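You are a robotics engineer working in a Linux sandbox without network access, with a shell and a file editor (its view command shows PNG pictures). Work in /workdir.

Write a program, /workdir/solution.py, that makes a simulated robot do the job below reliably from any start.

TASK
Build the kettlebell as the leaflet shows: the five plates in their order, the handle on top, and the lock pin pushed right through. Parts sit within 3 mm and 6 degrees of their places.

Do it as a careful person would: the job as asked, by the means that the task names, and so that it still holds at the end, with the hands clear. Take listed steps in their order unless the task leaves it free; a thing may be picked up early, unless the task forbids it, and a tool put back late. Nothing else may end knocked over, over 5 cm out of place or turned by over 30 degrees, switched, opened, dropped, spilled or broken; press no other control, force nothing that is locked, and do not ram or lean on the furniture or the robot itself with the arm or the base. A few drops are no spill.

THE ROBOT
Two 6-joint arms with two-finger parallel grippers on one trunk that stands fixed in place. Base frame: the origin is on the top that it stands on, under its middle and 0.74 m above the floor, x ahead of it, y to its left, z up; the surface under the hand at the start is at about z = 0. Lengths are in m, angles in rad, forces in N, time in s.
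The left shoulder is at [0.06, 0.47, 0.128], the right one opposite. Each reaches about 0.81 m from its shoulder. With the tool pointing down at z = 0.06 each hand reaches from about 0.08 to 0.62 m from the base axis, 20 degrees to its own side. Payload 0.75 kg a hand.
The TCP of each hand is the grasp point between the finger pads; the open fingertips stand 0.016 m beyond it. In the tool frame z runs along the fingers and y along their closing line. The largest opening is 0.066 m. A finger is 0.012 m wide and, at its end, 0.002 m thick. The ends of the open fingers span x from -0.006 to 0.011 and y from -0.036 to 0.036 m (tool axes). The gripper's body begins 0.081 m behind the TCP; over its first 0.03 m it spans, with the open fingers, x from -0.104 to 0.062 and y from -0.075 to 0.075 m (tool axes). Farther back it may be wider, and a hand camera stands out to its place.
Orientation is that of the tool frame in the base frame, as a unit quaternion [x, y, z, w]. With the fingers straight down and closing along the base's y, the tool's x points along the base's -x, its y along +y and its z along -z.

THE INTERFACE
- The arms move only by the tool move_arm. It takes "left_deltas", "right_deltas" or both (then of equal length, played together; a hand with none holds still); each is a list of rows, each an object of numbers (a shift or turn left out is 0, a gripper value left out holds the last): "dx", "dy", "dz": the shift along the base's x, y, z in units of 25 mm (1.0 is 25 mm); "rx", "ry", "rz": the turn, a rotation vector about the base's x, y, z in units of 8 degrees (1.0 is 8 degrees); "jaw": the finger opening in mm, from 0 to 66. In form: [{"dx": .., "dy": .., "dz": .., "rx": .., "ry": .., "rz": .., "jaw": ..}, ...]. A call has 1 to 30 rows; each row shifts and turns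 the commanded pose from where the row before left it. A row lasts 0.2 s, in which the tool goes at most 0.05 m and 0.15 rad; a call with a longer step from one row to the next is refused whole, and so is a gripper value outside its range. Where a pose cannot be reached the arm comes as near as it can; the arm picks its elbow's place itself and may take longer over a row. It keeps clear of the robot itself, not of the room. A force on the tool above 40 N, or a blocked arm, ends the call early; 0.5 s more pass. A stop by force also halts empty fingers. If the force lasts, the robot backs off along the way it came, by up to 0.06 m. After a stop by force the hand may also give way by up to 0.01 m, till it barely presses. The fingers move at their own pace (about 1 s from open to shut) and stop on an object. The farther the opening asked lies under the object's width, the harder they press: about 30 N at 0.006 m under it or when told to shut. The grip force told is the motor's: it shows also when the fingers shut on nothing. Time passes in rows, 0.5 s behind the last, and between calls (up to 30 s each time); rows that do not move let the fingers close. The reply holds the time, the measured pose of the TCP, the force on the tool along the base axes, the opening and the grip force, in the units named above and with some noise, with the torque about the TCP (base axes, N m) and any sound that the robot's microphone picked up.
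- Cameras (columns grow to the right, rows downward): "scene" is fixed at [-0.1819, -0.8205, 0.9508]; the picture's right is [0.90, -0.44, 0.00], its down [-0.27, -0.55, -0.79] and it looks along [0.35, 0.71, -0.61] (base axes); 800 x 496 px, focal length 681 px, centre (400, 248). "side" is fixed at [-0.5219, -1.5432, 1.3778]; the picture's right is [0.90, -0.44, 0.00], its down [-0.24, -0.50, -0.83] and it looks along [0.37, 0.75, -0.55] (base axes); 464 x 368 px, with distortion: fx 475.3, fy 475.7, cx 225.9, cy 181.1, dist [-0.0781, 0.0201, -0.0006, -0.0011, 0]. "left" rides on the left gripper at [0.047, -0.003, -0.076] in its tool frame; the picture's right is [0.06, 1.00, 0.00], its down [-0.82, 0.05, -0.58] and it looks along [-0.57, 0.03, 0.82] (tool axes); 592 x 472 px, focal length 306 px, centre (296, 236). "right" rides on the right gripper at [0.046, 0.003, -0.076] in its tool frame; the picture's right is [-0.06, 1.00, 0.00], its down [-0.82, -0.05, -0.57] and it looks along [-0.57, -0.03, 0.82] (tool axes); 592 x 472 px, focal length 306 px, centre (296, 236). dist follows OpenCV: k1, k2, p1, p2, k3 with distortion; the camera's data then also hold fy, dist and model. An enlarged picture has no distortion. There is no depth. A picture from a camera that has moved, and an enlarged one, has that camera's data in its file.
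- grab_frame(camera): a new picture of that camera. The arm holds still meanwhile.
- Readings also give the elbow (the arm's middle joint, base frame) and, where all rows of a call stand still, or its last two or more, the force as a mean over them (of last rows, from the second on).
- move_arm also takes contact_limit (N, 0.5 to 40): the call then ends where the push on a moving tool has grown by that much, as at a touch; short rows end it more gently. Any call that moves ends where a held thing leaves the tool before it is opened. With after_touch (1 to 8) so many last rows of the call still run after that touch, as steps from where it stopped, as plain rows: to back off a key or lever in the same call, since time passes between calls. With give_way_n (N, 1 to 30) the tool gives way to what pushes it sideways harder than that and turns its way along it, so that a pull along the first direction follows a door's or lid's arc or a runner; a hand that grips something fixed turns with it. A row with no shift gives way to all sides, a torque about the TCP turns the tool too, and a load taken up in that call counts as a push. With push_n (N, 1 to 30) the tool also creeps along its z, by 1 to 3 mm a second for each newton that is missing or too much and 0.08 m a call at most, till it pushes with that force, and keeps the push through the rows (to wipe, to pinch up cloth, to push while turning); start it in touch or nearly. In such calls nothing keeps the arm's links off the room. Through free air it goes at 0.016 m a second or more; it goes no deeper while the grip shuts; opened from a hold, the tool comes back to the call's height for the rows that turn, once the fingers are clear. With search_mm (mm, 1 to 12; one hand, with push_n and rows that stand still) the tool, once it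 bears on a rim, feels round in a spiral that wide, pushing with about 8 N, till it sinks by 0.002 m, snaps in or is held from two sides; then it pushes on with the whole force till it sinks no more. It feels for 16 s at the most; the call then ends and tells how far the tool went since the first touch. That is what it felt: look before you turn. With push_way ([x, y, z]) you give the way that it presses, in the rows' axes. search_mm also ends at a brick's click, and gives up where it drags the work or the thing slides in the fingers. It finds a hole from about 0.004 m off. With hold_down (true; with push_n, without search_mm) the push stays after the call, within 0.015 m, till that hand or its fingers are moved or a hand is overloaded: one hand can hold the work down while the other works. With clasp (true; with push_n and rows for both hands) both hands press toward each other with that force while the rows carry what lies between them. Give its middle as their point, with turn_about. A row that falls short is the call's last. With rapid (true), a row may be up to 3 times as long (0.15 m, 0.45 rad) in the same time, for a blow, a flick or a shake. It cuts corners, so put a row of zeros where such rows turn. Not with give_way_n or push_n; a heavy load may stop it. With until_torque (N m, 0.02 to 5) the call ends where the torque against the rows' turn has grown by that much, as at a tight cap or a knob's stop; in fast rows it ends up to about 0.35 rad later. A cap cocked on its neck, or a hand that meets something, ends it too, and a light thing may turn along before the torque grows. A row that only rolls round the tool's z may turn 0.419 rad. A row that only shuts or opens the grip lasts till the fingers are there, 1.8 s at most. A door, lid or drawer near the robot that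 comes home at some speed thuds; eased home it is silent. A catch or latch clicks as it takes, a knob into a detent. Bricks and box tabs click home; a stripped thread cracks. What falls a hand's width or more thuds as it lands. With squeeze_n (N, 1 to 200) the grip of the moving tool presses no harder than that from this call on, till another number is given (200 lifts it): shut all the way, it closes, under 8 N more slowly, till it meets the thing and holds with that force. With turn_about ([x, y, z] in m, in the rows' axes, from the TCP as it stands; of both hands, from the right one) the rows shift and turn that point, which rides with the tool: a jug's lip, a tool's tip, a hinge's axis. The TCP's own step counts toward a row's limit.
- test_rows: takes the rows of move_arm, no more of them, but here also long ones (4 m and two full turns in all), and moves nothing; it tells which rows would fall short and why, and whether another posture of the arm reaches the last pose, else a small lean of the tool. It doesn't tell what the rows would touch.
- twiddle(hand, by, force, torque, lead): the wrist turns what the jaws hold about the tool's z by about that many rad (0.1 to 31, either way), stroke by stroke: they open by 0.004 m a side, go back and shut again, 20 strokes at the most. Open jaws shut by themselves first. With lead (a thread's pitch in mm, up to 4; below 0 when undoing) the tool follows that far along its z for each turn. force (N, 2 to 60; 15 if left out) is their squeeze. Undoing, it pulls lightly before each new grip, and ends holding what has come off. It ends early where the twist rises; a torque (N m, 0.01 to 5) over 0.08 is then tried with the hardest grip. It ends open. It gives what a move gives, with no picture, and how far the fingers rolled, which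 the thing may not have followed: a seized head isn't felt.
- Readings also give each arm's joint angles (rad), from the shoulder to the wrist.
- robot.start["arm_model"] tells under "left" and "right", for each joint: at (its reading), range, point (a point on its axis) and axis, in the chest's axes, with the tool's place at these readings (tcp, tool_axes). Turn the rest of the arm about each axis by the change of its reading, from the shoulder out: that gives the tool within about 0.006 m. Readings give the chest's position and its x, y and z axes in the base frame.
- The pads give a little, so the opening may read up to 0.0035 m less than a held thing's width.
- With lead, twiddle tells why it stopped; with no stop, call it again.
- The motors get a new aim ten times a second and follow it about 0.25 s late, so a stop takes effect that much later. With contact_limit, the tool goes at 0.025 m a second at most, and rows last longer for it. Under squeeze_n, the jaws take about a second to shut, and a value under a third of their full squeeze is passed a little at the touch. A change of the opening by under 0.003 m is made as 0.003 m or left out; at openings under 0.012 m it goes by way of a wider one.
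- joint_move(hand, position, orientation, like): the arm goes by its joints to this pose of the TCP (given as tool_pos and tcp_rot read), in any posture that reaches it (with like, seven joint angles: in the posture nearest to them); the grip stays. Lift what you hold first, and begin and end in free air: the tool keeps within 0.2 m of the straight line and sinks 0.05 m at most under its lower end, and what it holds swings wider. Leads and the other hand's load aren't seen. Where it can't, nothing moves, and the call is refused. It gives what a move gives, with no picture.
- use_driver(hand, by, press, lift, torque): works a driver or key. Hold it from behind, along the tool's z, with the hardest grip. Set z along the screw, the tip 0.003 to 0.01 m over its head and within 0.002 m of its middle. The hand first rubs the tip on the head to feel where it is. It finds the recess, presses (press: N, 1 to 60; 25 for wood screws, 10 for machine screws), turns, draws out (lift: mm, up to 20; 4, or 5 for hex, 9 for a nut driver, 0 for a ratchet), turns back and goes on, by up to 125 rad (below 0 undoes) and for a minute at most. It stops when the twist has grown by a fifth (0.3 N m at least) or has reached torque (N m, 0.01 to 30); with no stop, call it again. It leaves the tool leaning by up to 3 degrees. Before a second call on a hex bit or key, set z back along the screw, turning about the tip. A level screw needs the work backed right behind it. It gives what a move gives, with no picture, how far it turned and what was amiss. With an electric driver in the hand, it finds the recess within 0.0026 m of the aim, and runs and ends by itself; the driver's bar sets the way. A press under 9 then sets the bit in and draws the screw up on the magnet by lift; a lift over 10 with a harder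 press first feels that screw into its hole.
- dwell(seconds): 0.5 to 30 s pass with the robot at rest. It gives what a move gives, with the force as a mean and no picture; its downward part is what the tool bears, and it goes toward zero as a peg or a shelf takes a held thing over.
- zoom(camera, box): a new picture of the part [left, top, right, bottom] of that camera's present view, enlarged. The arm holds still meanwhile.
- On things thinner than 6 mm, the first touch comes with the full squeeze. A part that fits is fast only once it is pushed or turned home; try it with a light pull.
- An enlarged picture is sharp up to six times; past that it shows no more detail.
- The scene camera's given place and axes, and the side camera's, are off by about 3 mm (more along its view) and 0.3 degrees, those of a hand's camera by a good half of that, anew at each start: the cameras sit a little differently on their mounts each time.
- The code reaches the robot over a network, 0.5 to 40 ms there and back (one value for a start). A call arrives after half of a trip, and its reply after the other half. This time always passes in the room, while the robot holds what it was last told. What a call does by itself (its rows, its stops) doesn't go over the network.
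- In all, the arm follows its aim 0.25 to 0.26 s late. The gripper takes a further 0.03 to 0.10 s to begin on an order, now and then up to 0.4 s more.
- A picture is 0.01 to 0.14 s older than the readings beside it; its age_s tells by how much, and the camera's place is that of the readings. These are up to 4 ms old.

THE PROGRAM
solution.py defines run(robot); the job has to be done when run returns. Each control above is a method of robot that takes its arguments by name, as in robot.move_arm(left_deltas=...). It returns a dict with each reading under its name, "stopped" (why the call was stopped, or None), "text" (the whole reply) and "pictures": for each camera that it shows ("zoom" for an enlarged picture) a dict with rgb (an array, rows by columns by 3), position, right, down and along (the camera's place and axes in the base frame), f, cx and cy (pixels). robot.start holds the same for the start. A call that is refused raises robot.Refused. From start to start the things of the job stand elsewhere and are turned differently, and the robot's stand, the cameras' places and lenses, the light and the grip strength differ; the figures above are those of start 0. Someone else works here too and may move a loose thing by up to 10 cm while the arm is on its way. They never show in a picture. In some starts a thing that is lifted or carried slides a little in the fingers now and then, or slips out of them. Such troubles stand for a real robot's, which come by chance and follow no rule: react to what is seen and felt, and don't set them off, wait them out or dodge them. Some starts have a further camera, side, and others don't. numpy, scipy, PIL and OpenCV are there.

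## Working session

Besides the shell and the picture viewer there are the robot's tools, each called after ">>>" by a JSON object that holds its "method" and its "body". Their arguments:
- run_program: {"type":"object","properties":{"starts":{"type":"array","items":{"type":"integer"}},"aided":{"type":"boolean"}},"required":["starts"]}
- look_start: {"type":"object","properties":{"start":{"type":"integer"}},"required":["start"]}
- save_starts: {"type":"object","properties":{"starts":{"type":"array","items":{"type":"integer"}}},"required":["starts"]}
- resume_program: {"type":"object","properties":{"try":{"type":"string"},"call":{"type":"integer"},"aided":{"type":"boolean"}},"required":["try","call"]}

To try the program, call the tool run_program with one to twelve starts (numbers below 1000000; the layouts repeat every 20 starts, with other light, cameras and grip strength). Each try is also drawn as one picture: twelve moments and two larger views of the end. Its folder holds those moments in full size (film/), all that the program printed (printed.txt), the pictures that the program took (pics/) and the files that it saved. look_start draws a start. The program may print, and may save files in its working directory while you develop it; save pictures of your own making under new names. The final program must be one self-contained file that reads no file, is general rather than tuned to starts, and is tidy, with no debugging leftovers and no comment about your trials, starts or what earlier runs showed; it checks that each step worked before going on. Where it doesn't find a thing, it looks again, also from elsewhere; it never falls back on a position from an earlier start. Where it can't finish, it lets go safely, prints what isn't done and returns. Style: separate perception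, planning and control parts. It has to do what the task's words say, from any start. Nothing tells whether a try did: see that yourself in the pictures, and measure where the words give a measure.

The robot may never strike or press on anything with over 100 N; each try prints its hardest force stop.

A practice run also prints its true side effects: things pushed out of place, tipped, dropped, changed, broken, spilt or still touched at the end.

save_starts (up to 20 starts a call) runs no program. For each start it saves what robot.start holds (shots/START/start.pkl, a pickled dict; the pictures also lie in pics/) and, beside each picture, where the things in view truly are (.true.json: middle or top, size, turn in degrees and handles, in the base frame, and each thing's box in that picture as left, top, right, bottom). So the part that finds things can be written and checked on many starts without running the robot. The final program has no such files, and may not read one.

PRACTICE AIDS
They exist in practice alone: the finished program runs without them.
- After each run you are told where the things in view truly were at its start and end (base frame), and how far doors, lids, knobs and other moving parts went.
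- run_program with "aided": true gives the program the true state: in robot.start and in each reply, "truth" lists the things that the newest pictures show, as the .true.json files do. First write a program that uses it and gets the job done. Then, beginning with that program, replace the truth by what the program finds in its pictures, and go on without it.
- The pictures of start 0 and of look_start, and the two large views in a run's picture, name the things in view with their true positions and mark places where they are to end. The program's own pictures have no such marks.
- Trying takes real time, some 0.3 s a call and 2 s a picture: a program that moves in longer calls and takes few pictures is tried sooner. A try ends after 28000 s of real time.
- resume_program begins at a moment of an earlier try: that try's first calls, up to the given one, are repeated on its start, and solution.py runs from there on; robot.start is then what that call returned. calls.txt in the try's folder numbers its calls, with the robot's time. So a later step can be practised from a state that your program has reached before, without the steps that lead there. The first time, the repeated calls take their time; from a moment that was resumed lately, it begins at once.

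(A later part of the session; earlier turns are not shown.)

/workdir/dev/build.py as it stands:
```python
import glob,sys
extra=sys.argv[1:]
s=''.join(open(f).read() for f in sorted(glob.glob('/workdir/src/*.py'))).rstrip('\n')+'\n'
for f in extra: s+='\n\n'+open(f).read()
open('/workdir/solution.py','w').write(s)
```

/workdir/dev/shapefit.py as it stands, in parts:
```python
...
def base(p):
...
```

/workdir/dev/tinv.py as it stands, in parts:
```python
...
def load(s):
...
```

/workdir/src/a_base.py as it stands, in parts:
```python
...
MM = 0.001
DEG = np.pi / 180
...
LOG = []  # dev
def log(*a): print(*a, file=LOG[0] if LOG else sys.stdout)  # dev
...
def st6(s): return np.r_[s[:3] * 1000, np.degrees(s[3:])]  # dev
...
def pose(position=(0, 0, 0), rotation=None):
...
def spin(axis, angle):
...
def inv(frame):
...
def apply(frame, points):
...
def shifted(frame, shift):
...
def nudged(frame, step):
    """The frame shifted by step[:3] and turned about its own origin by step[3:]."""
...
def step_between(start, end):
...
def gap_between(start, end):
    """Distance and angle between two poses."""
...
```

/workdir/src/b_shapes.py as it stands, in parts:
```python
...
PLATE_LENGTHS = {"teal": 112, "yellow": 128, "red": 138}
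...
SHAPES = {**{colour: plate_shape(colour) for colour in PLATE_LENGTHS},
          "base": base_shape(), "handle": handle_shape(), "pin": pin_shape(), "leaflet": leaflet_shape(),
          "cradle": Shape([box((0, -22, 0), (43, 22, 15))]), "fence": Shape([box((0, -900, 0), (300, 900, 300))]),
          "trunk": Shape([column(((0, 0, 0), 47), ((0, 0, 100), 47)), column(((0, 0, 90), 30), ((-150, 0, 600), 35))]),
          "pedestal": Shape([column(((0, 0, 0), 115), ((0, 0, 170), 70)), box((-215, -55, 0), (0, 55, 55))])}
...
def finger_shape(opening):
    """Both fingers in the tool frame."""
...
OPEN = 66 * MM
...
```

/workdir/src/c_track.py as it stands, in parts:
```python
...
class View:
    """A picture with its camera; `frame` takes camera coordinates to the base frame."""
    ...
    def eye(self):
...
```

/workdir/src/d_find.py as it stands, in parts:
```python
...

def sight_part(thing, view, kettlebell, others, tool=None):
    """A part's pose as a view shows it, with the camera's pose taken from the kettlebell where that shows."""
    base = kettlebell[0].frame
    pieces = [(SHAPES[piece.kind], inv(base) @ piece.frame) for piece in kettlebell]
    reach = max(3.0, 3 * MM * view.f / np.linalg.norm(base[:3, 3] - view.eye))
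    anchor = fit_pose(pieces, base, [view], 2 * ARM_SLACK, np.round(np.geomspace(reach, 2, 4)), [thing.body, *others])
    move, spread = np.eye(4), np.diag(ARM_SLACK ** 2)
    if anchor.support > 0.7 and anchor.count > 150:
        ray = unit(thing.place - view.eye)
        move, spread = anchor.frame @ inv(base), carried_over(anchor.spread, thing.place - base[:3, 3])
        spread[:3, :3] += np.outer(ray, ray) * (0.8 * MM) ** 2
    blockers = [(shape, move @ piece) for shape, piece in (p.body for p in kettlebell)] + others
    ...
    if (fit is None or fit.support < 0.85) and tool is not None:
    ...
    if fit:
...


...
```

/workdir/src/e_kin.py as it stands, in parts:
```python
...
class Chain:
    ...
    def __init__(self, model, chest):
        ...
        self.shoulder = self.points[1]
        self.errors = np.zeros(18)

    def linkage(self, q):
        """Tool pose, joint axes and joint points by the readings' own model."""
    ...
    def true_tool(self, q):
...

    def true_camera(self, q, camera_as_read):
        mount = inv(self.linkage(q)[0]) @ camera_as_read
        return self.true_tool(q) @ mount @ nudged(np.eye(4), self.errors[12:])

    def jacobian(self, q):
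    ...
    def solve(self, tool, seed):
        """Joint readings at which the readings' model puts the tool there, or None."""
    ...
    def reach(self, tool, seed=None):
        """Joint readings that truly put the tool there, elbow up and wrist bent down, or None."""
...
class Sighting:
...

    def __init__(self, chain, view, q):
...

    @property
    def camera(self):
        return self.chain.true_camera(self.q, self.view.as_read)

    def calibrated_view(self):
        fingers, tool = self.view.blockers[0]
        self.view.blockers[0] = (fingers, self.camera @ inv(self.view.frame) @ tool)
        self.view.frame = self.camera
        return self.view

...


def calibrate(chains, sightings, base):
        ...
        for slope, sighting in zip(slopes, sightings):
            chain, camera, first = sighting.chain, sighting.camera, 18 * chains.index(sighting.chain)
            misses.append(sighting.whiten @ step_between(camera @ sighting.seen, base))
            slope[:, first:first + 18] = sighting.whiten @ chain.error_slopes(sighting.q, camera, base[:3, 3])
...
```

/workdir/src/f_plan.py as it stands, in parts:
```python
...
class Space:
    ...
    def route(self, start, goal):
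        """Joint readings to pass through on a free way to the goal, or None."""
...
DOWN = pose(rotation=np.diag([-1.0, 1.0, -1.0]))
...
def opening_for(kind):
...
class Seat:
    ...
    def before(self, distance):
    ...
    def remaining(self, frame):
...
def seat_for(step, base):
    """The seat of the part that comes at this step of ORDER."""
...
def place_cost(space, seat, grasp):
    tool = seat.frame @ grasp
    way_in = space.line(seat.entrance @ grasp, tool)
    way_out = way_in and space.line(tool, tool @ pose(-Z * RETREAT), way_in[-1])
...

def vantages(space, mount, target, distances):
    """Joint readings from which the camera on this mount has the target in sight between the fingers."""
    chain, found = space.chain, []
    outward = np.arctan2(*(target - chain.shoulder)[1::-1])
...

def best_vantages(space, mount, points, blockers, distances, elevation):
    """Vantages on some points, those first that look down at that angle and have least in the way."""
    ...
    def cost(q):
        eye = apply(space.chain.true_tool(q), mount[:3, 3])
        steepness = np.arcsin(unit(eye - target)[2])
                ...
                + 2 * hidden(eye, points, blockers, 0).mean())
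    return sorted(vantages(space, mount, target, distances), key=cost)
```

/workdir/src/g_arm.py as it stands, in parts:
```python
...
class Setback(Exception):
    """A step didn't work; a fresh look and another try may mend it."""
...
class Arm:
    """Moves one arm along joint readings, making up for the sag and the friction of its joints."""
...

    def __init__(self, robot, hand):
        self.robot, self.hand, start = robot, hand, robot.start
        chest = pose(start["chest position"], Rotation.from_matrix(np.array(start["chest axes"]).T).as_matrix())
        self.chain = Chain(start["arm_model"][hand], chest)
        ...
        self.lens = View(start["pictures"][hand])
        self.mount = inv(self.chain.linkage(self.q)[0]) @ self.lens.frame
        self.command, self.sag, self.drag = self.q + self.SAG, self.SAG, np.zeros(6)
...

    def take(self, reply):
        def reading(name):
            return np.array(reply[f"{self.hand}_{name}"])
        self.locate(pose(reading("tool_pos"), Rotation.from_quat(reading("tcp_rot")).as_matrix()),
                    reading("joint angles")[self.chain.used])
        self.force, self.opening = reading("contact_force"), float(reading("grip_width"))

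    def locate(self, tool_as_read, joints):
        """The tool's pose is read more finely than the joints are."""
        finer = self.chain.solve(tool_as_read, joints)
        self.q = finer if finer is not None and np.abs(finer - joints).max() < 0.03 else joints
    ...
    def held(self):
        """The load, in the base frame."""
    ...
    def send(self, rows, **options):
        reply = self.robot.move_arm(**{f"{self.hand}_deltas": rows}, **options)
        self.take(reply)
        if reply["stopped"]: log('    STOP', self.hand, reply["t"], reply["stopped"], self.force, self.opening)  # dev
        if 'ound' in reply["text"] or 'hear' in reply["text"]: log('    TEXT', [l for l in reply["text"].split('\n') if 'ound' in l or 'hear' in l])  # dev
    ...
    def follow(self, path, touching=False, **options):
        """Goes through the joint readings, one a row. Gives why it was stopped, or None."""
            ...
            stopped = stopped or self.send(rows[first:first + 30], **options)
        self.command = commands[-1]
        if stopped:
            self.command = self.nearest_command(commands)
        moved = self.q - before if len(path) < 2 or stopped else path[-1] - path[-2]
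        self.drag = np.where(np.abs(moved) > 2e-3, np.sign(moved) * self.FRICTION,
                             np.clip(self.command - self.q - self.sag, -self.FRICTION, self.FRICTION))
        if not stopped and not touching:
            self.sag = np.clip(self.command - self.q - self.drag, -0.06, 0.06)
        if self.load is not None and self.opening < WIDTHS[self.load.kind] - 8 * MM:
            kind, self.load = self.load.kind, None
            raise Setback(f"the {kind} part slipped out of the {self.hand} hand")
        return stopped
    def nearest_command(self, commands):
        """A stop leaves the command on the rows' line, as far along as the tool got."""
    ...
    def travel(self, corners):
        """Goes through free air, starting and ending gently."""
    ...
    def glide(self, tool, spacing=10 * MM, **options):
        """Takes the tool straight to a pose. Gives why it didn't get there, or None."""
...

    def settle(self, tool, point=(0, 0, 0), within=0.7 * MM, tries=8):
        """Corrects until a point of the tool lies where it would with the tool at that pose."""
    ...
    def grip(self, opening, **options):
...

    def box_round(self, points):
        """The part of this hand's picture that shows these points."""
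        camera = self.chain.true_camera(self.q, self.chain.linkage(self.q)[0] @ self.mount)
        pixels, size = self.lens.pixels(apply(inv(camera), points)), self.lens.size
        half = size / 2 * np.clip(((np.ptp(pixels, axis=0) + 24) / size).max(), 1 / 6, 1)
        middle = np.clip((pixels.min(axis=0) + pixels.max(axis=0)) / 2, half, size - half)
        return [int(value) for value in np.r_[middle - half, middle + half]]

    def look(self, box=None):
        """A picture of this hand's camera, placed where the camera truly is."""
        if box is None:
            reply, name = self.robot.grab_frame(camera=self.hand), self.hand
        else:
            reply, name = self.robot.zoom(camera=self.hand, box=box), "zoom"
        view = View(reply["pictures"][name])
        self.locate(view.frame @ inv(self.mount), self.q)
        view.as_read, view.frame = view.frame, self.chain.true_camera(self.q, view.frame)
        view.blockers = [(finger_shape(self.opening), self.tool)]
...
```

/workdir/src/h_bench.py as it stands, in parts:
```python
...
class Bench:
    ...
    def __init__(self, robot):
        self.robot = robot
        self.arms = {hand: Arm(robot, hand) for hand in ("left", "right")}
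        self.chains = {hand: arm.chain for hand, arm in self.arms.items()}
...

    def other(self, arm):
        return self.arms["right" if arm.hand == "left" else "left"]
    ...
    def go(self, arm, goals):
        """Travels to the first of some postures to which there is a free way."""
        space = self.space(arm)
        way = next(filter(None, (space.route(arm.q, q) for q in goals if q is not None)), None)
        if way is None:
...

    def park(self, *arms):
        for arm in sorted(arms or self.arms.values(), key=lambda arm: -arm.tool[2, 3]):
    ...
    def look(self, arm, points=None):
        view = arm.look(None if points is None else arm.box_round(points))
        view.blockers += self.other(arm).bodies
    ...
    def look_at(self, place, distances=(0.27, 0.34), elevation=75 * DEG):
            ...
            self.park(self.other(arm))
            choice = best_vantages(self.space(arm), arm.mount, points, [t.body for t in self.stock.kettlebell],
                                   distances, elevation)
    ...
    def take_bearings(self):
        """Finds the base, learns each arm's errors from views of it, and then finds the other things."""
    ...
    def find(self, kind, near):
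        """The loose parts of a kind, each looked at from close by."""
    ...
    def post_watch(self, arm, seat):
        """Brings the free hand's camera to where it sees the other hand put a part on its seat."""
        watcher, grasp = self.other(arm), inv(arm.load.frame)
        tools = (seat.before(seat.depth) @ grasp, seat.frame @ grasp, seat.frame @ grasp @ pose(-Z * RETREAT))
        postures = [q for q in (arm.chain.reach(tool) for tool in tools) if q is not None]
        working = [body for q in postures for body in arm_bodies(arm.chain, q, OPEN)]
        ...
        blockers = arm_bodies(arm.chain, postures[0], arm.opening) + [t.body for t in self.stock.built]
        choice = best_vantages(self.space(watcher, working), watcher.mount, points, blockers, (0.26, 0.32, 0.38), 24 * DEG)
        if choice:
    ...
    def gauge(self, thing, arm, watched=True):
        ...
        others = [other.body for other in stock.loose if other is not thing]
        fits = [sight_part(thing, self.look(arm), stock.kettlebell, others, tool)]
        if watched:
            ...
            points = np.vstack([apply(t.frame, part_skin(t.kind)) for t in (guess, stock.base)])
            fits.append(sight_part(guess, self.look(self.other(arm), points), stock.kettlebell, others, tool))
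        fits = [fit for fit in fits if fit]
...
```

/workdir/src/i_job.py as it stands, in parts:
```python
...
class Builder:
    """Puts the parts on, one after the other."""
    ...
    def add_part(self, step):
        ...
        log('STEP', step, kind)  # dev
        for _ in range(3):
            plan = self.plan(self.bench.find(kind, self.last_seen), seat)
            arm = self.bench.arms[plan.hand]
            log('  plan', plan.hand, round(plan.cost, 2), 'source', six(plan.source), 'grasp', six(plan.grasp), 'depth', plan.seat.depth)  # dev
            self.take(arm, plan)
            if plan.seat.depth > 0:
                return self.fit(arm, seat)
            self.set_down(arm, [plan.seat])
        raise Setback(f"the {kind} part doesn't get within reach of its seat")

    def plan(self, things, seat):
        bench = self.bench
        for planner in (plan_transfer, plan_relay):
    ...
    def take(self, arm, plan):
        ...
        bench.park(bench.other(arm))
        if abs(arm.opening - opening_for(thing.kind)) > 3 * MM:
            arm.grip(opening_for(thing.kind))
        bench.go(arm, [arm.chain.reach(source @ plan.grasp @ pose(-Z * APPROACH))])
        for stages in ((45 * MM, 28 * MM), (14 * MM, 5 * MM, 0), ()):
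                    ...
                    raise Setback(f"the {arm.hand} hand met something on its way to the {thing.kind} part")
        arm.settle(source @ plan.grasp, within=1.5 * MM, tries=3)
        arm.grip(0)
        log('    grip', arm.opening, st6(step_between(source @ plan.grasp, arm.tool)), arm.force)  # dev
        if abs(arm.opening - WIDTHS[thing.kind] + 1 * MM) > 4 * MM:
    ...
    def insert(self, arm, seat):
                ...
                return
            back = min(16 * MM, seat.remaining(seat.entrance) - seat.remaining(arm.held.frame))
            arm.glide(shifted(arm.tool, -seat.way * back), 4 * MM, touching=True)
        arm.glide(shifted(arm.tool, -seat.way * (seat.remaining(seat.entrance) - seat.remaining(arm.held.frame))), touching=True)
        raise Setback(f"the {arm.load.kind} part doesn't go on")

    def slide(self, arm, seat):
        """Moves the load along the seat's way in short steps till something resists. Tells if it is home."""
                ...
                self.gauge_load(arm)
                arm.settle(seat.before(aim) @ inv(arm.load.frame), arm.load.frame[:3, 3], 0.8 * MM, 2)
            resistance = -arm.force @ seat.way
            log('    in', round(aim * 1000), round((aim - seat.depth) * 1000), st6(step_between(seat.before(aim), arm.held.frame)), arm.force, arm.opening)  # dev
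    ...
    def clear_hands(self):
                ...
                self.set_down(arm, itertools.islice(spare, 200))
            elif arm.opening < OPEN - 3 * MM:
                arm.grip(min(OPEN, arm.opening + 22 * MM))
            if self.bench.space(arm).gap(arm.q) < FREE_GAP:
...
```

View /tmp/a.png

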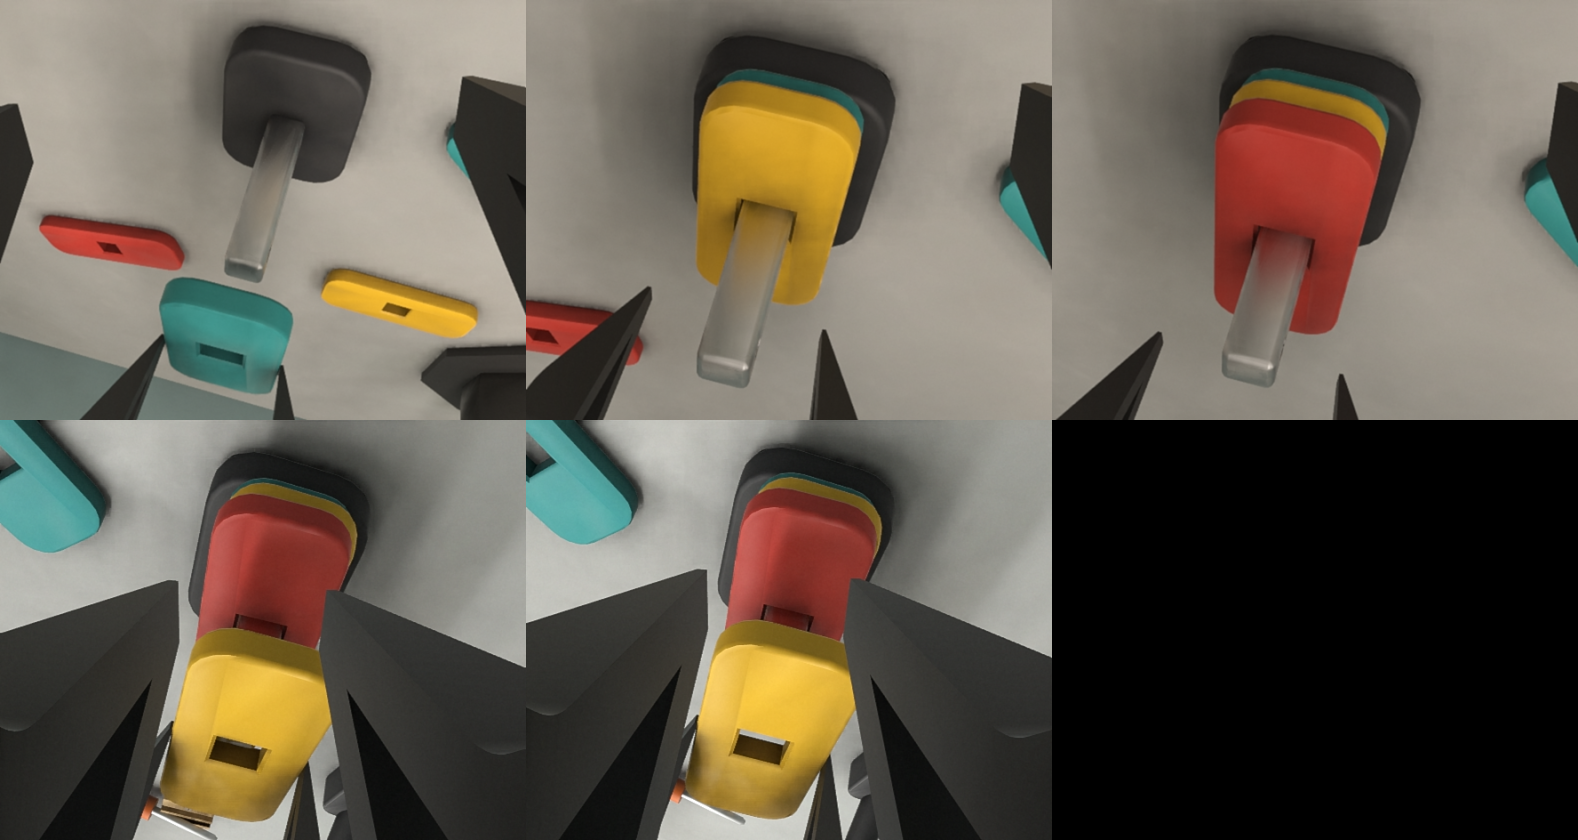

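```bash
cd /workdir && export OMP_NUM_THREADS=1 && python3 - <<'EOF'
p='src/g_arm.py'; s=open(p).read()
old=s[s.index('        self.command = commands[-1]\n'):s.index('        if self.load is not None and self.opening <')]
new='''        self.command = commands[-1]
        if stopped:
            log('      at', self.q * 57.3, 'to', path[-1] * 57.3, 'n', len(rows), [np.round((c - self.q) * 57.3, 1) for c in commands[:9:2]])  # dev
            self.command = self.q if "measured" in stopped else self.nearest_command(commands)
        moved = self.q - before if len(path) < 2 or stopped else path[-1] - path[-2]
        self.drag = np.where(np.abs(moved) > 2e-3, np.sign(moved) * self.FRICTION,
                             np.clip(self.command - self.q - self.sag, -self.FRICTION, self.FRICTION))
        if not stopped and not touching:
            self.sag = np.clip(self.command - self.q - self.drag, self.SAG - 0.025, self.SAG + 0.025)
            self.command = self.q + self.sag + self.drag
'''
s=s.replace(old,new)
s=s.replace('''        self.locate(view.frame @ inv(self.mount), self.q)
''','''        was = self.tool  # dev
        self.locate(view.frame @ inv(self.mount), self.q)
        if gap_between(was, self.tool)[0] > 0.8 * MM: log('      crept', self.hand, st6(step_between(was, self.tool)))  # dev
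''')
open(p,'w').write(s)

p='src/h_bench.py'; s=open(p).read()
old=s[s.index('        space = self.space(arm)\n        way = next('):s.index('    def park(')]
new='''        for _ in range(3):
            space = self.space(arm)
            way = next(filter(None, (space.route(arm.q, q) for q in goals if q is not None)), None)
            if way is None:
                raise Setback(f"the {arm.hand} arm finds no free way")
            if not arm.travel(way):
                return
            if np.linalg.norm(arm.force) > 15:
                break
        raise Setback(f"the {arm.hand} arm was stopped on its way")

'''
s=s.replace(old,new)
s=s.replace('''        watcher, grasp = self.other(arm), inv(arm.load.frame)
''','''        watcher, grasp = self.other(arm), inv(arm.load.frame)
        watcher.open_to(OPEN)
''')
open(p,'w').write(s)

p='src/g_arm.py'; s=open(p).read()
old=s[s.index('    def settle('):s.index('    def box_round(')]
new='''    def grip(self):
        self.send([{"jaw": 0.0}])

    def open_to(self, opening):
        if abs(self.opening - opening) > 3 * MM:
            self.send([{"jaw": float(opening / MM)}])

'''
s=s.replace(old,new); open(p,'w').write(s)

p='src/d_find.py'; s=open(p).read()
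s=s.replace('''    pieces = [(SHAPES[piece.kind], inv(base) @ piece.frame) for piece in kettlebell]
''','''    pieces = [(SHAPES[piece.kind], inv(base) @ piece.frame) for piece in kettlebell if piece.kind not in PLATE_LENGTHS]
    plates = [piece.body for piece in kettlebell if piece.kind in PLATE_LENGTHS]
''')
s=s.replace('''np.round(np.geomspace(reach, 2, 4)), [thing.body, *others])''','''np.round(np.geomspace(reach, 2, 4)),
                      [thing.body, *plates, *others])''')
s=s.replace('anchor.support > 0.7 and anchor.count > 150','anchor.support > 0.8 and anchor.count > 80')
open(p,'w').write(s)

p='src/i_job.py'; s=open(p).read()
s=s.replace('''        if abs(arm.opening - opening_for(thing.kind)) > 3 * MM:
            arm.grip(opening_for(thing.kind))
''','''        arm.open_to(opening_for(thing.kind))
''')
s=s.replace('''        arm.settle(source @ plan.grasp, within=1.5 * MM, tries=3)
        arm.grip(0)
''','''        if (inv(source @ plan.grasp) @ arm.tool)[2, 3] < -1.5 * MM:
            arm.glide(source @ plan.grasp, contact_limit=15)
        arm.grip()
''')
s=s.replace('''                arm.settle(seat.before(aim) @ inv(arm.load.frame), arm.load.frame[:3, 3], 0.8 * MM, 2)
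''','')
s=s.replace('''            back = min(16 * MM, seat.remaining(seat.entrance) - seat.remaining(arm.held.frame))
            arm.glide(shifted(arm.tool, -seat.way * back), 4 * MM, touching=True)
        arm.glide(shifted(arm.tool, -seat.way * (seat.remaining(seat.entrance) - seat.remaining(arm.held.frame))), touching=True)
        raise''','''            self.withdraw(arm, seat)
        raise''')
s=s.replace('''    def slide(self, arm, seat):''','''    def withdraw(self, arm, seat):
        back = seat.remaining(seat.entrance) - seat.remaining(arm.held.frame)
        arm.glide(shifted(arm.tool, -seat.way * back), 4 * MM)

    def slide(self, arm, seat):''')
s=s.replace('arm.grip(opening_for(thing.kind))','arm.open_to(opening_for(thing.kind))')
s=s.replace('''            elif arm.opening < OPEN - 3 * MM:
                arm.grip(min(OPEN, arm.opening + 22 * MM))''','''            else:
                arm.open_to(min(OPEN, arm.opening + 22 * MM))''')
open(p,'w').write(s)
EOF
python3 dev/build.py
```

```text
(no output)
```

>>> {"method": "run_program", "body": {"starts": [0,3]}}

```text
start 0: the program ran to its end; ended at 640 s after 276 calls; force stops 8, the hardest at 40 N; side effects: kb plate1 is still touched; picture: runs/016_start0/film.png
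truly, at the start (base frame, m): teal weight plate middle [0.207, 0.142, 0.007], turned -44.0 degrees; yellow weight plate middle [0.327, -0.07, 0.007], turned -118.0 degrees; red weight plate middle [0.49, 0.383, 0.007], turned -165.0 degrees; yellow weight plate middle [0.229, 0.35, 0.007], turned 178.0 degrees; teal weight plate middle [0.165, 0.0, 0.007], turned 24.0 degrees; kettlebell handle middle [0.477, -0.054, 0.06], turned -100.0 degrees; lock pin middle [0.332, -0.2, 0.021], turned -90.0 degrees; kettlebell base middle [0.346, 0.13, 0.058], turned -90.0 degrees; leaflet middle [0.694, 0.149, 0.133], turned -89.0 degrees
truly, at the end (base frame, m): teal weight plate middle [0.346, 0.13, 0.029], turned -90.0 degrees; yellow weight plate middle [0.329, -0.096, 0.078], turned -73.0 degrees; red weight plate middle [0.347, 0.129, 0.055], turned 90.0 degrees; yellow weight plate middle [0.346, 0.13, 0.042], turned 90.0 degrees; teal weight plate middle [0.162, 0.005, 0.007], turned 22.0 degrees; kettlebell handle middle [0.477, -0.054, 0.06], turned -100.0 degrees; lock pin middle [0.332, -0.2, 0.02], turned -90.0 degrees; kettlebell base middle [0.346, 0.13, 0.058], turned -90.0 degrees; leaflet middle [0.694, 0.149, 0.133], turned -89.0 degrees
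Setback: the teal part slipped out of the left hand.
Setback: the left hand met something on its way to the yellow part.
Setback: the left hand met something on its way to the yellow part.
Setback: the left arm was stopped on its way.
Setback: the left arm was stopped on its way.
Setback: the left arm was stopped on its way.
Setback: the left arm was stopped on its way.
Setback: the left arm was stopped on its way.
Setback: the left arm was stopped on its way.
Not done: the left arm was stopped on its way. Still missing: yellow, teal, handle, pin.
The hands aren't clear: the left arm was stopped on its way.

start 3: the program ran to its end; ended at 256 s after 73 calls; force stops 0; side effects: kb plate0 is still touched; picture: runs/016_start3/film.png
truly, at the start (base frame, m): teal weight plate middle [0.183, 0.021, 0.007], turned 170.0 degrees; yellow weight plate middle [0.34, -0.155, 0.007], turned -84.0 degrees; red weight plate middle [0.492, 0.275, 0.007], turned -152.0 degrees; yellow weight plate middle [0.343, 0.248, 0.007], turned -89.0 degrees; teal weight plate middle [0.226, -0.14, 0.007], turned -83.0 degrees; kettlebell handle middle [0.523, -0.21, 0.06], turned 150.0 degrees; lock pin middle [0.332, -0.3, 0.021], turned -90.0 degrees; kettlebell base middle [0.346, 0.03, 0.058], turned -90.0 degrees; leaflet middle [0.68, 0.107, 0.133], turned -90.0 degrees
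truly, at the end (base frame, m): teal weight plate middle [0.183, 0.023, 0.044], turned 169.0 degrees; yellow weight plate middle [0.34, -0.155, 0.007], turned -84.0 degrees; red weight plate middle [0.492, 0.275, 0.007], turned -152.0 degrees; yellow weight plate middle [0.343, 0.248, 0.007], turned -89.0 degrees; teal weight plate middle [0.226, -0.14, 0.007], turned -83.0 degrees; kettlebell handle middle [0.523, -0.21, 0.06], turned 150.0 degrees; lock pin middle [0.332, -0.3, 0.021], turned -90.0 degrees; kettlebell base middle [0.346, 0.03, 0.058], turned -90.0 degrees
Setback: the teal part can't be put down as it is held.
Setback: the teal part can't be put down as it is held.
Setback: the teal part can't be put down as it is held.
Setback: the teal part can't be put down as it is held.
Setback: the teal part can't be put down as it is held.
Setback: the teal part can't be put down as it is held.
Setback: the teal part can't be put down as it is held.
Setback: the teal part can't be put down as it is held.
Not done: the teal part can't be put down as it is held. Still missing: teal, yellow, red, yellow, teal, handle, pin.
The hands aren't clear: the teal part can't be put down as it is held.
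```

```bash
cd /workdir && grep -v "^    in \|sight\|hover" runs/016_start0/out.txt | cut -c1-330 | head -120; echo; tail -n +3 runs/016_start3/out.txt | cut -c1-200 | head -30
```

```text
      crept left [ 0.2  1.1  0.   0.  -0.  -0.1]
      crept left [ 0.7  0.3  0.5  0.1  0.1 -0. ]
      crept left [ 0.6  0.9  0.1  0.   0.  -0. ]
      crept right [-0.7  0.5 -0.1 -0.  -0.1 -0. ]
      crept right [ 0.7  0.9  0.3  0.1 -0.   0.1]
      crept right [ 0.2  1.   0.5  0.   0.1 -0. ]
      crept right [ 1.   0.7  0.5 -0.   0.1  0. ]
    misfits [ 1.   2.2 11.   1.2  1.5  2.3  1.4  0.9  1.8  1.4  1.8  1.5  2.1]
    misfits [ 0.9  2.  11.   1.1  1.6  3.1  1.4  0.9  1.8  1.4  1.8  1.5  2.1]
bearings [338.  135.7   0.    0.    0.   90.9] [10.2 -4.1 -4.4] [('leaflet', array([596.4, 160.5,   3.9,   1.4]), np.float64(39.0)), ('pin', array([ 320.9, -203.6,   11. ,  -10.3]), np.float64(19.0)), ('handle', array([473. , -45.8,   0.2,  81.5]), np.float64(6.0)), ('yellow', array([216.6, 355.4,   0.2,  -0.7]), np.float64(6.0)
STEP 0 teal
  plan left 0.42 source [ 158.5    3.     0.9    1.1   -1.1 -155.1] grasp [ -1.7   0.   19.9   0.  170.    0. ] depth 0.094
      crept left [ 0.7  1.  -0.1 -0.   0.1  0.1]
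    down 45 [ 0.5  2.7 -3.5  0.5 -0.3  0. ] [-1.8  6.9  0. ]
    down 28 [ 0.7 -0.9  0.4  0.  -0.   0.1] [ 0.8 -0.7  1.8]
      crept left [ 0.7  1.1  0.1  0.   0.  -0.1]
    down 14 [ 0.3 -0.8  0.6 -0.1  0.2  0. ] [ 0.6 -2.   3. ]
    down 5 [ 0.3 -0.1  0.4 -0.3 -0.1  0.2] [ 1.  -1.9  2.2]
    down 0 [-1.7  0.9 -1.4  0.4  0.2 -0.1] [-1.6  7.4  0.6]
      crept left [ 0.4  1.2  0.2 -0.   0.1 -0.2]
    grip 0.0557 [-2.1  0.2 -2.   0.4  0.5 -0.1] [-1.6  7.5  1.5]
    STOP left 244.1 stopped in row 5 (left hand): the held thing left the tool; the commanded pose is now the measured one [-0.4 -1.5  0.1] 0.0
      at [ 74.9  28.5  82.1  10.9  65.2 -83.1] to [ 74.9  27.9  82.3  10.9  65.  -83.1] n 5 [array([ 0.2,  2.7,  2.5,  0.9, -6.9, -1.4]), array([ 0.1, -0.1,  1.4,  0.7, -4.1, -0.8]), array([ 0. , -1.6,  0.1,  0.4, -1.4, -0.2])]
SETBACK: the teal part slipped out of the left hand.
STEP 0 teal
  plan left 0.44 source [196.8 149.3   0.4  -0.7   0.2 -43.3] grasp [ -1.7   0.   19.9   0.  170.    0. ] depth 0.094
      crept left [-0.3  0.9  0.3  0.1 -0.  -0. ]
    down 45 [ 0.5  2.3 -1.5  0.2  0.   0.5] [-2.4  6.5 -0.3]
    down 28 [ 0.5 -1.1  1.6 -0.3  0.1 -0.2] [ 0.  -1.5  3.2]
    down 14 [0.9 0.2 0.2 0.1 0.1 0.3] [ 2.1 -1.2  2.9]
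    down 5 [-0.1  0.5  0.6  0.1 -0.2 -0. ] [ 1.6 -1.4  3. ]
    down 0 [-0.4 -0.3  0.  -0.  -0.2 -0.2] [ 0.4 -1.   3.9]
    grip 0.0557 [-0.9 -0.2 -1.3 -0.2 -0.1 -0.2] [-2.8  2.7  7.2]
      crept left [-0.5  0.6  0.1 -0.  -0.1  0.1]
    gauge [ 0.2 -0.4 -0.3 -0.1 -0.4  0.1]
      crept left [ 1.5  0.7  1.  -0.  -0.1 -0. ]
      crept right [ 0.4  0.9  0.2  0.1 -0.1  0. ]
    gauge [-0.2  0.1  0.  -0.2  0.4 -0. ]
      crept left [-0.1  0.9  0.1 -0.  -0.   0.1]
      crept right [ 0.5  0.9  0.4  0.1 -0.2  0.1]
    gauge [ 0.   0.   0.1 -0.1 -0.1  0.1]
      crept left [-0.2  0.7  0.3  0.   0.1 -0. ]
      crept right [ 0.4  1.3 -0.4 -0.  -0.1  0.1]
  SEATED teal [ 0.4 -0.2  0.2  0.1  0.   0.4]
STEP 1 yellow
  plan left 0.37 source [216.6 355.4   0.2  -0.3  -0.1  -0.7] grasp [  0.   0.  19.   0. 180.   0.] depth 0.081
    down 45 [-0.4 -0.   0.6  0.5 -0.  -0.1] [ 0.8 -0.6  3.3]
    down 28 [0.6 0.3 0.3 0.1 0.1 0.3] [-0.1 -0.9  4.6]
    down 14 [-0.3  1.1  0.5  0.1 -0.1 -0.2] [ 0.7 -0.4  4.1]
    down 5 [-0.5  0.6 -0.   0.1 -0.  -0.3] [ 0.3 -0.3  3. ]
    down 0 [ 0.2 -0.3  0.3 -0.2  0.1  0.5] [ 1.2 -0.9  3.2]
    grip 0.0557 [ 0.3 -0.  -0.  -0.2  0.   0.5] [ 0.2 -0.1 10.5]
    gauge [ 0.2  0.5 -0.1 -0.   0.   0. ]
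      crept left [ 0.4 -0.6  0.9 -0.  -0.1 -0.1]
    gauge [-0.  -1.2  0.8 -0.1  1.2 -0. ]
      crept left [-0.3  1.  -0.4  0.   0.1 -0.1]
      crept right [ 0.2  0.9  0.6  0.2 -0.1  0. ]
    gauge [ 0.   1.3 -0.5 -0.1 -1.   0.1]
      crept left [-0.1  0.9 -0.1 -0.  -0.   0. ]
      crept right [ 0.1  1.7 -0.3  0.  -0.   0.1]
  SEATED yellow [ 0.3 -0.3  0.5  0.2  0.1  0.1]
STEP 2 red
  inspect red [479.5 398.    0.7  -1.2  -0.3  15.8] [(array([477.9, 390.9,   1. ,  -0.9,  -0.7,  15.8]), np.float64(5.0))]
  plan left 0.36 source [477.9 390.9   1.   -0.9  -0.7  15.8] grasp [  0.   0.  19.   0. 180.   0.] depth 0.068
    down 45 [-0.8  0.1 -0.2  0.1  0.   0. ] [-1.   0.5  2.6]
    down 28 [-1.4 -0.   0.4  0.   0.2  0. ] [2.2 0.3 2.9]
    down 14 [-0.  -0.2 -0.3  0.2  0.  -0.1] [ 3.  -0.9  2.8]
    down 5 [-0.3  0.  -0.1  0.1  0.2 -0.1] [ 1.9 -1.4  2.7]
    down 0 [ 0.3 -0.5  0.4 -0.1 -0.4  0.1] [ 1.7 -0.6  3. ]
    grip 0.0557 [ 0.2 -0.2 -0.4 -0.1 -0.4  0.2] [-0.5 -1.7  9.9]
    gauge [ 0.1  0.3 -0.2  0.  -0.2  0. ]
      crept left [ 0.2 -0.4  1.3 -0.1 -0.2  0. ]
    gauge [ 0.1 -0.4  0.1 -0.  -0.   0.1]
      crept left [-0.2  0.9 -0.   0.  -0.1 -0.1]
      crept right [ 0.9  1.6  1.4  0.2 -0.2  0.1]
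    gauge [-0.1  0.3  0.1 -0.   0.1  0. ]
      crept left [ 0.2  1.1  0.2  0.  -0.1  0. ]
      crept right [ 0.4  1.4 -0.3  0.  -0.1  0.1]
  SEATED red [ 0.4 -0.7  0.6  0.   0.2 -0.1]
STEP 3 yellow
  plan left 0.45 source [ 322.3  -65.6    0.5   -0.3    0.9 -117.1] grasp [ -1.7   0.   19.9   0.  170.    0. ] depth 0.055
      crept left [-0.   1.3  0.1 -0.1  0.   0. ]
    STOP left 487.6 stopped in row 1 (left hand): the force on the tool changed by as much as was asked; the commanded pose now lies on the row's line, as far along as the tool got [ 5.6 -9.7  2.4] 0.0658
      at [ 60.9  52.8  33.6   8.9  84.  -54.6] to [ 61.4  51.5  39.6   8.3  79.3 -55.2] n 5 [array([ 0.4, -1.2,  1.2, -0.6, -0.6,  0.6]), array([ 0.6, -3.6,  4.6, -0.8, -3.1,  0.3]), array([ 0.8, -3.8,  6.5, -1.1, -4.8,  0.2])]
    down 45 [ 4.4 -0.7 18.4 -0.2  0.6  0.4] [ 5.6 -9.7  2.4]
SETBACK: the left hand met something on its way to the yellow part.
STEP 3 yellow
  inspect yellow [322.3 -65.6   0.5   0.8   0.3  62.9] [(array([322.1, -64.6,   0.6,   0.8,   0.1,  62.9]), np.float64(5.0))]
  plan left 0.45 source [ 322.1  -64.6    0.6   -0.1    0.9 -117.1] grasp [ -1.7   0.   19.9   0.  170.    0. ] depth 0.055
      crept left [ 0.1  1.7 -0.1 -0.   0.1 -0. ]
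    STOP left 534.0 stopped in row 5 (left hand): the force on the tool changed by as much as was asked; the commanded pose now lies on the row's line, as far along as the tool got [ 4.8 -7.7  1.9] 0.0658
      at [ 61.8  54.8  38.5   7.8  80.1 -54.7] to [ 61.4  51.6  39.4   8.3  79.3 -55.2] n 5 [array([-0.1, -3.2, -7.5,  0.3,  5.2,  0.6]), array([-0.4, -5. , -2.2,  1. ,  1.5, -0.3]), array([-0.6, -5.8,  1. ,  1.8, -1.2, -1. ])]
    down 45 [ -3.6   2.4 -28.3   2.9   1.   -0.1] [ 4.8 -7.7  1.9]
SETBACK: the left hand met something on its way to the yellow part.
STEP 3 yellow
  inspect yellow [322.1 -64.6   0.6   0.8   0.1  62.9] [(array([322.2, -64.5,   0.7,   0.8,   0. ,  62.9]), np.float64(5.0))]
  plan left 0.45 source [ 322.2  -64.5    0.7   -0.     0.9 -117.1] grasp [ -1.7   0.   19.9   0.  170.    0. ] depth 0.055
      crept left [0.2 1.4 0.1 0.  0.1 0. ]
    down 45 [ -1.6   0.4 -11.6   1.4   0.6  -0. ] [ 3.9 -8.2  1.7]
    down 28 [ 0.   1.4 -8.9  0.8  0.4  0.1] [  8.2 -15.9   0.9]
      crept left [ 0.4  1.1  0.2 -0.   0.   0. ]
    down 14 [-0.1  2.7 -7.9  0.5  0.1  0.1] [ 1.4 -1.  -0.6]
    down 5 [ 1.5 -2.8 11.2 -1.1 -0.5  0.2] [-6.5 10.  -1.9]
    down 0 [ 1.3 -1.7  6.5 -1.  -0.6 -0.2] [ 3.2 -5.1  1.7]
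      crept left [ 0.3  1.2 -0.2  0.  -0.  -0. ]
    STOP left 588.3 stopped in row 1 (left hand): the force on the tool changed by as much as was asked; the commanded pose now lies on the row's line, as far along as the tool got [ 2.9 -5.5  0.8] 0.0658
      at [ 62.1  54.3  42.1   8.3  73.9 -55.4] to [ 62.   54.5  42.3   8.5  73.7 -55.4] n 1 [array([-0.3, -0.6,  0.8,  1.2, -1.4, -1.3])]
    grip 0.0557 [-0.3 -0.6  2.6 -0.2 -0.4 -0.6] [-0.2 -0.1  0.4]
      crept left [ 0.1  1.1  0.2  0.  -0.   0.1]
    gauge [ 0.3 -1.1  0.  -0.3 -0.  -0. ]
    STOP left 594.1 stopped in row 8 (left hand): the force on the tool passed its limit at 40 N (the readings are from after the stop); the commanded pose is now the measured one [ 2.6 -4.4 -1. ] 0.0557
      at [ 61.9  53.1  32.9   7.   82.9 -55.3] to [ 48.2  10.3  89.5   6.6  68.7 -41.7] n 32 [array([-0.2, -1.2,  2.1,  2.1, -1.7, -0.4]), array([-0.3, -2.6,  2.9,  2.1, -2.1, -0.5]), array([-0.3, -5.7,  2.9,  2.1, -2.1, -0.5]), array([ -0.3, -10.8,   2.9,   2.1,  -2.1,  -0.5]), array([ -0.9, -15.3,   5.5,   1.7,  -2.9,   0. ])]
    STOP left 596.6 stopped in row 8 (left hand): the arm was blocked; the commanded pose is now the measured one [-1.7  5.2 -7.8] 0.0557
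      at [ 61.9  53.   33.8   7.9  82.  -55.4] to [ 48.2  10.3  89.5   6.6  68.7 -41.7] n 32 [array([-0. ,  0.1, -0.9, -0.9,  1. ,  0.1]), array([-0.2, -2.2, -0. ,  0.3, -0.2, -0.1]), array([-0.2, -5.3, -0. ,  0.3, -0.2, -0.1]), array([ -0.2, -10.4,  -0. ,   0.3,  -0.2,  -0.1]), array([ -1. , -14.9,   2.7,   0.3,  -1.1,   0.4])]
    STOP left 599.1 stopped in row 8 (left hand): the arm was blocked; the commanded pose is now the measured one [ 0.9 -1.5 -2.1] 0.0557
      at [ 61.8  52.2  27.4   9.4  84.6 -55. ] to [ 48.2  10.3  89.5   6.6  68.7 -41.7] n 32 [array([ 0.2,  0.8,  6.4, -1.4, -2.7, -0.4]), array([-0. , -1.5,  7.9,  0.2, -4.1, -0.7]), array([-0. , -4.6,  7.9,  0.2, -4.1, -0.7]), array([-0. , -9.7,  7.9,  0.2, -4.1, -0.7]), array([ -0.8, -14.1,   9.8,  -0.2,  -4.6,  -0.2])]
SETBACK: the left arm was stopped on its way.
      crept left [ 0.4  1.3 -0.3 -0.  -0.  -0. ]
    gauge [-0.2 -0.3 -0.1  0.1 -0.1 -0. ]
    STOP left 601.4 stopped in row 7 (left hand): the arm was blocked; the commanded pose is now the measured one [-4.3  7.2 -5.5] 0.0557

      crept left [ 0.6  0.1  0.8 -0.   0.1  0. ]
      crept left [ 0.9  0.4  0.3 -0.1 -0.   0.1]
      crept left [ 0.5  0.9 -0.1  0.   0.1 -0.1]
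      crept left [-0.8  0.7 -0.2  0.  -0.  -0.1]
    misfits [1.1 1.1 1.5 1.4 1.4 3.2 1.5 1.1 2.3 0.7 0.8 1.6 1.6]
    misfits [1.  1.2 1.5 1.4 1.3 2.1 1.6 1.2 2.3 0.8 0.8 1.7 1.6]
bearings [345.5  25.7   0.    0.    0.   89.3] [-0.3 -4.3 -1.3] [('leaflet', array([586.4, 103.3,   3. ,  -1. ]), np.float64(24.0)), ('pin', array([ 316.7, -316.4,   11. ,   -6.7]), np.float64(19.0)),
STEP 0 teal
  plan left 0.42 source [183.2  19.4   0.1   0.2  -0.  -11. ] grasp [ -1.7   0.   19.9   0.  170.    0. ] depth 0.094
    hover (array([-1.5, -0.6, -0.3, -0.1,  0.1, -0.1]), np.float64(1.0), 123)
    down 45 [-0.4  0.6  0.9 -0.4 -0.1  0.2] [-0.8 -2.7  3.8]
    down 28 [-0.9 -0.1 -1.3  0.3  0.  -0.2] [-0.2 -1.4  2. ]
    hover (array([-0.2, -0. ,  0.3, -0. ,  0.1, -0. ]), np.float64(1.0), 156)
    down 14 [ 1.4  0.6 -0.5 -0.1 -0.2  0.2] [-0.5 -2.2  3.1]
    down 5 [-0.1  0.2  0.2 -0.1 -0.1  0.1] [-0.2  0.4  2.2]
    down 0 [-0.9  0.6 -0.4  0.3 -0.   0. ] [-0.2 -2.7  3. ]
    hover (array([0.2, 0.3, 0.3, 0. , 0. , 0. ]), np.float64(1.0), 190)
    grip 0.0556 [-0.9  0.2 -1.   0.3  0.2  0.1] [-1.7  3.4  6.9]
      sight teal anchor 0.96 120 [-0.8  0.1 -0.4  0.  -0.5  0. ] part 1.00 153 [ 0.9  0.5  1.3  0.1  0.3 -0.1] sd [0.7 1.1 1.1 0.4 0.3 0.4]
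    gauge [ 1.   0.8  1.6  0.1  0.2 -0. ]
SETBACK: the teal part can't be put down as it is held.
      sight teal anchor 0.95 113 [-0.7 -0.  -0.5  0.  -0.5  0.1] part 1.00 153 [-0.1  0.2  0.2  0.   0.  -0. ] sd [0.7 1.1 1.1 0.4 0.3 0.4]
    gauge [-0.1  0.1  0.1  0.   0.  -0. ]
SETBACK: the teal part can't be put down as it is held.
      crept left [ 0.2 -1.   2.  -0.2 -0.   0. ]
      sight teal anchor 0.94 118 [-0.4  0.1 -0.3  0.  -0.3  0.1] part 1.00 153 [-0.2 -1.   1.3 -0.2 -0.3 -0. ] sd [0.7 1.2 1.1 0.4 0.3 0.4]
    gauge [-0.4  0.  -0.7  0.1 -0.2 -0. ]
SETBACK: the teal part can't be put down as it is held.
      crept left [ 0.  -1.1  1.7 -0.2 -0.  -0. ]
      sight teal anchor 0.92 108 [-0.7 -0.3 -0.1  0.  -0.5  0.2] part 1.00 153 [ 0.5 -0.5  2.2 -0.1  0.2 -0.1] sd [0.8 1.2 1.2 0.4 0.3 0.4]
```

```bash
cd /workdir && export OMP_NUM_THREADS=1 && python3 - <<'EOF'
p='src/e_kin.py'; s=open(p).read()
s=s.replace('''        self.errors = np.zeros(18)
''','''        self.mount = np.eye(4)  # the camera in the tool frame
        self.errors = np.zeros(18)
''')
s=s.replace('''    def true_camera(self, q, camera_as_read):
        mount = inv(self.linkage(q)[0]) @ camera_as_read
        return self.true_tool(q) @ mount @ nudged(np.eye(4), self.errors[12:])
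''','''    def true_camera(self, q):
        return self.true_tool(q) @ self.mount @ nudged(np.eye(4), self.errors[12:])
''')
s=s.replace('''    @property
    def camera(self):
        return self.chain.true_camera(self.q, self.view.as_read)

''','')
s=s.replace('''        fingers, tool = self.view.blockers[0]
        self.view.blockers[0] = (fingers, self.camera @ inv(self.view.frame) @ tool)
        self.view.frame = self.camera
''','''        self.view.frame = self.chain.true_camera(self.q)
        self.view.blockers[0] = (self.view.blockers[0][0], self.chain.true_tool(self.q))
''')
s=s.replace('''            chain, camera, first = sighting.chain, sighting.camera, 18 * chains.index(sighting.chain)
''','''            chain = sighting.chain
            camera, first = chain.true_camera(sighting.q), 18 * chains.index(chain)
''')
open(p,'w').write(s)

p='src/g_arm.py'; s=open(p).read()
s=s.replace('''    def __init__(self, robot, hand):
        self.robot, self.hand, start = robot, hand, robot.start
''','''    def __init__(self, robot, hand, on_reply):
        self.robot, self.hand, self.on_reply, start = robot, hand, on_reply, robot.start
''')
s=s.replace('        self.mount = inv(self.chain.linkage(self.q)[0]) @ self.lens.frame','        self.chain.mount = inv(self.chain.linkage(self.q)[0]) @ self.lens.frame')
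old=s[s.index('    def take(self, reply):'):s.index('    @property\n    def tool(')]
new='''    def take(self, reply):
        """Takes in the readings. The tool's pose is read more finely than the joints are."""
        def reading(name):
            return np.array(reply[f"{self.hand}_{name}"])
        joints = reading("joint angles")[self.chain.used]
        finer = self.chain.solve(pose(reading("tool_pos"), Rotation.from_quat(reading("tcp_rot")).as_matrix()), joints)
        self.q = finer if finer is not None and np.abs(finer - joints).max() < 0.03 else joints
        self.force, self.opening = reading("contact_force"), float(reading("grip_width"))

'''
s=s.replace(old,new)
s=s.replace('''        self.take(reply)
        if reply["stopped"]''','''        self.on_reply(reply)
        if reply["stopped"]''')
old=s[s.index('    def box_round('):]
new='''    def box_round(self, points):
        """The part of this hand's picture that shows these points."""
        pixels, size = self.lens.pixels(apply(inv(self.chain.true_camera(self.q)), points)), self.lens.size
        half = size / 2 * np.clip(((np.ptp(pixels, axis=0) + 24) / size).max(), 1 / 6, 1)
        middle = np.clip((pixels.min(axis=0) + pixels.max(axis=0)) / 2, half, size - half)
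        return [int(value) for value in np.r_[middle - half, middle + half]]

    def look(self, points=None):
        """A picture of this hand's camera, enlarged on some points if given, placed where the camera truly is."""
        if points is None:
            view = View(self.robot.grab_frame(camera=self.hand)["pictures"][self.hand])
        else:
            view = View(self.robot.zoom(camera=self.hand, box=self.box_round(points))["pictures"]["zoom"])
        view.frame, view.blockers = self.chain.true_camera(self.q), [(finger_shape(self.opening), self.tool)]
        return view
'''
s=s.replace(old,new); open(p,'w').write(s)

p='src/f_plan.py'; s=open(p).read()
s=s.replace('def vantages(space, mount, target, distances):\n    """Joint readings from which the camera on this mount has the target in sight between the fingers."""\n    chain, found = space.chain, []','def vantages(space, target, distances):\n    """Joint readings from which the hand\'s camera has the target in sight between the fingers."""\n    chain, mount, found = space.chain, space.chain.mount, []')
s=s.replace('def best_vantages(space, mount, points','def best_vantages(space, points').replace('eye = apply(space.chain.true_tool(q), mount[:3, 3])','eye = space.chain.true_camera(q)[:3, 3]').replace('vantages(space, mount, target, distances), key','vantages(space, target, distances), key')
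s=s.replace('''    tool = seat.frame @ grasp
    way_in''','''    tool = seat.before(4 * MM) @ grasp
    way_in''')
open(p,'w').write(s)

p='src/h_bench.py'; s=open(p).read()
s=s.replace('Arm(robot, hand) for','Arm(robot, hand, self.take) for')
s=s.replace('''    def other(self, arm):''','''    def take(self, reply):
        for arm in self.arms.values():
            arm.take(reply)

    def other(self, arm):''')
s=s.replace('arm.look(None if points is None else arm.box_round(points))','arm.look(points)')
s=s.replace(', arm.mount,',',').replace(', watcher.mount,',',')
s=s.replace('fits = [sight_part(thing, self.look(arm), stock.kettlebell, others, tool)]','fits = [sight_part(thing, self.look(arm), stock.kettlebell, others, tool, watched)]')
s=s.replace('stock.kettlebell, others, tool))','stock.kettlebell, others, tool, True))')
open(p,'w').write(s)
p='src/d_find.py'; s=open(p).read()
s=s.replace('def sight_part(thing, view, kettlebell, others, tool=None):','def sight_part(thing, view, kettlebell, others, tool, anchored):')
s=s.replace('if anchor.support > 0.8 and','if anchored and anchor.support > 0.8 and')
open(p,'w').write(s)
EOF
cat > dev/x6.py <<'EOF'
def run(robot):
    LOG.append(open('out.txt','w',buffering=1))
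    b=Builder(robot); bench=b.bench; bench.take_bearings()
    arm=bench.arms['left']
    def test():
        for lean,r in [(10,.42),(10,.48),(10,.52),(30,.56),(10,.55),(30,.6),(50,.64),(30,.63),(10,.58),(50,.68),(30,.66)]:
            az=-62*DEG; p=arm.chain.shoulder*(1,1,0)+r*np.array([np.cos(az),np.sin(az),0])+Z*.19
            q=arm.chain.reach(pose(p)@spin(Z,az)@spin(Y,-lean*DEG)@DOWN)
            if q is None: log(lean,r,'unreachable'); continue
            st=arm.travel([q]); q0=arm.q.copy(); f0=arm.force
            tool,axes,pts=arm.chain.linkage(q0); rr=np.linalg.norm((pts[[2,4]]-pts[1])[:,:2],axis=1)
            log(lean,r,'q',q0*57.3,'err',(q0-q)*1000,'elbow/wrist r',rr*1000,'sag',arm.sag*1000,f0)
            up=q0-np.eye(6)[1]*4*DEG
            st=arm.follow(list(np.linspace(q0,up,7)[1:]),touching=True); log('    up err',(arm.q-up)*1000,arm.force)
            if st or (arm.q-up)[1]>.05: break
    bench.go(arm,[arm.chain.reach(pose((.26,.1,.25))@spin(Z,-62*DEG)@DOWN)]); test(); bench.park()
    seat=seat_for(0,b.stock.base.frame)
    plan=b.plan(bench.find('red',X*.3),seat); b.take(arm,plan)
    bench.go(arm,[arm.chain.reach(pose((.26,.1,.25))@spin(Z,-62*DEG)@DOWN)]); test()
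EOF
python3 dev/build.py dev/x6.py
```

```text
(no output)
```

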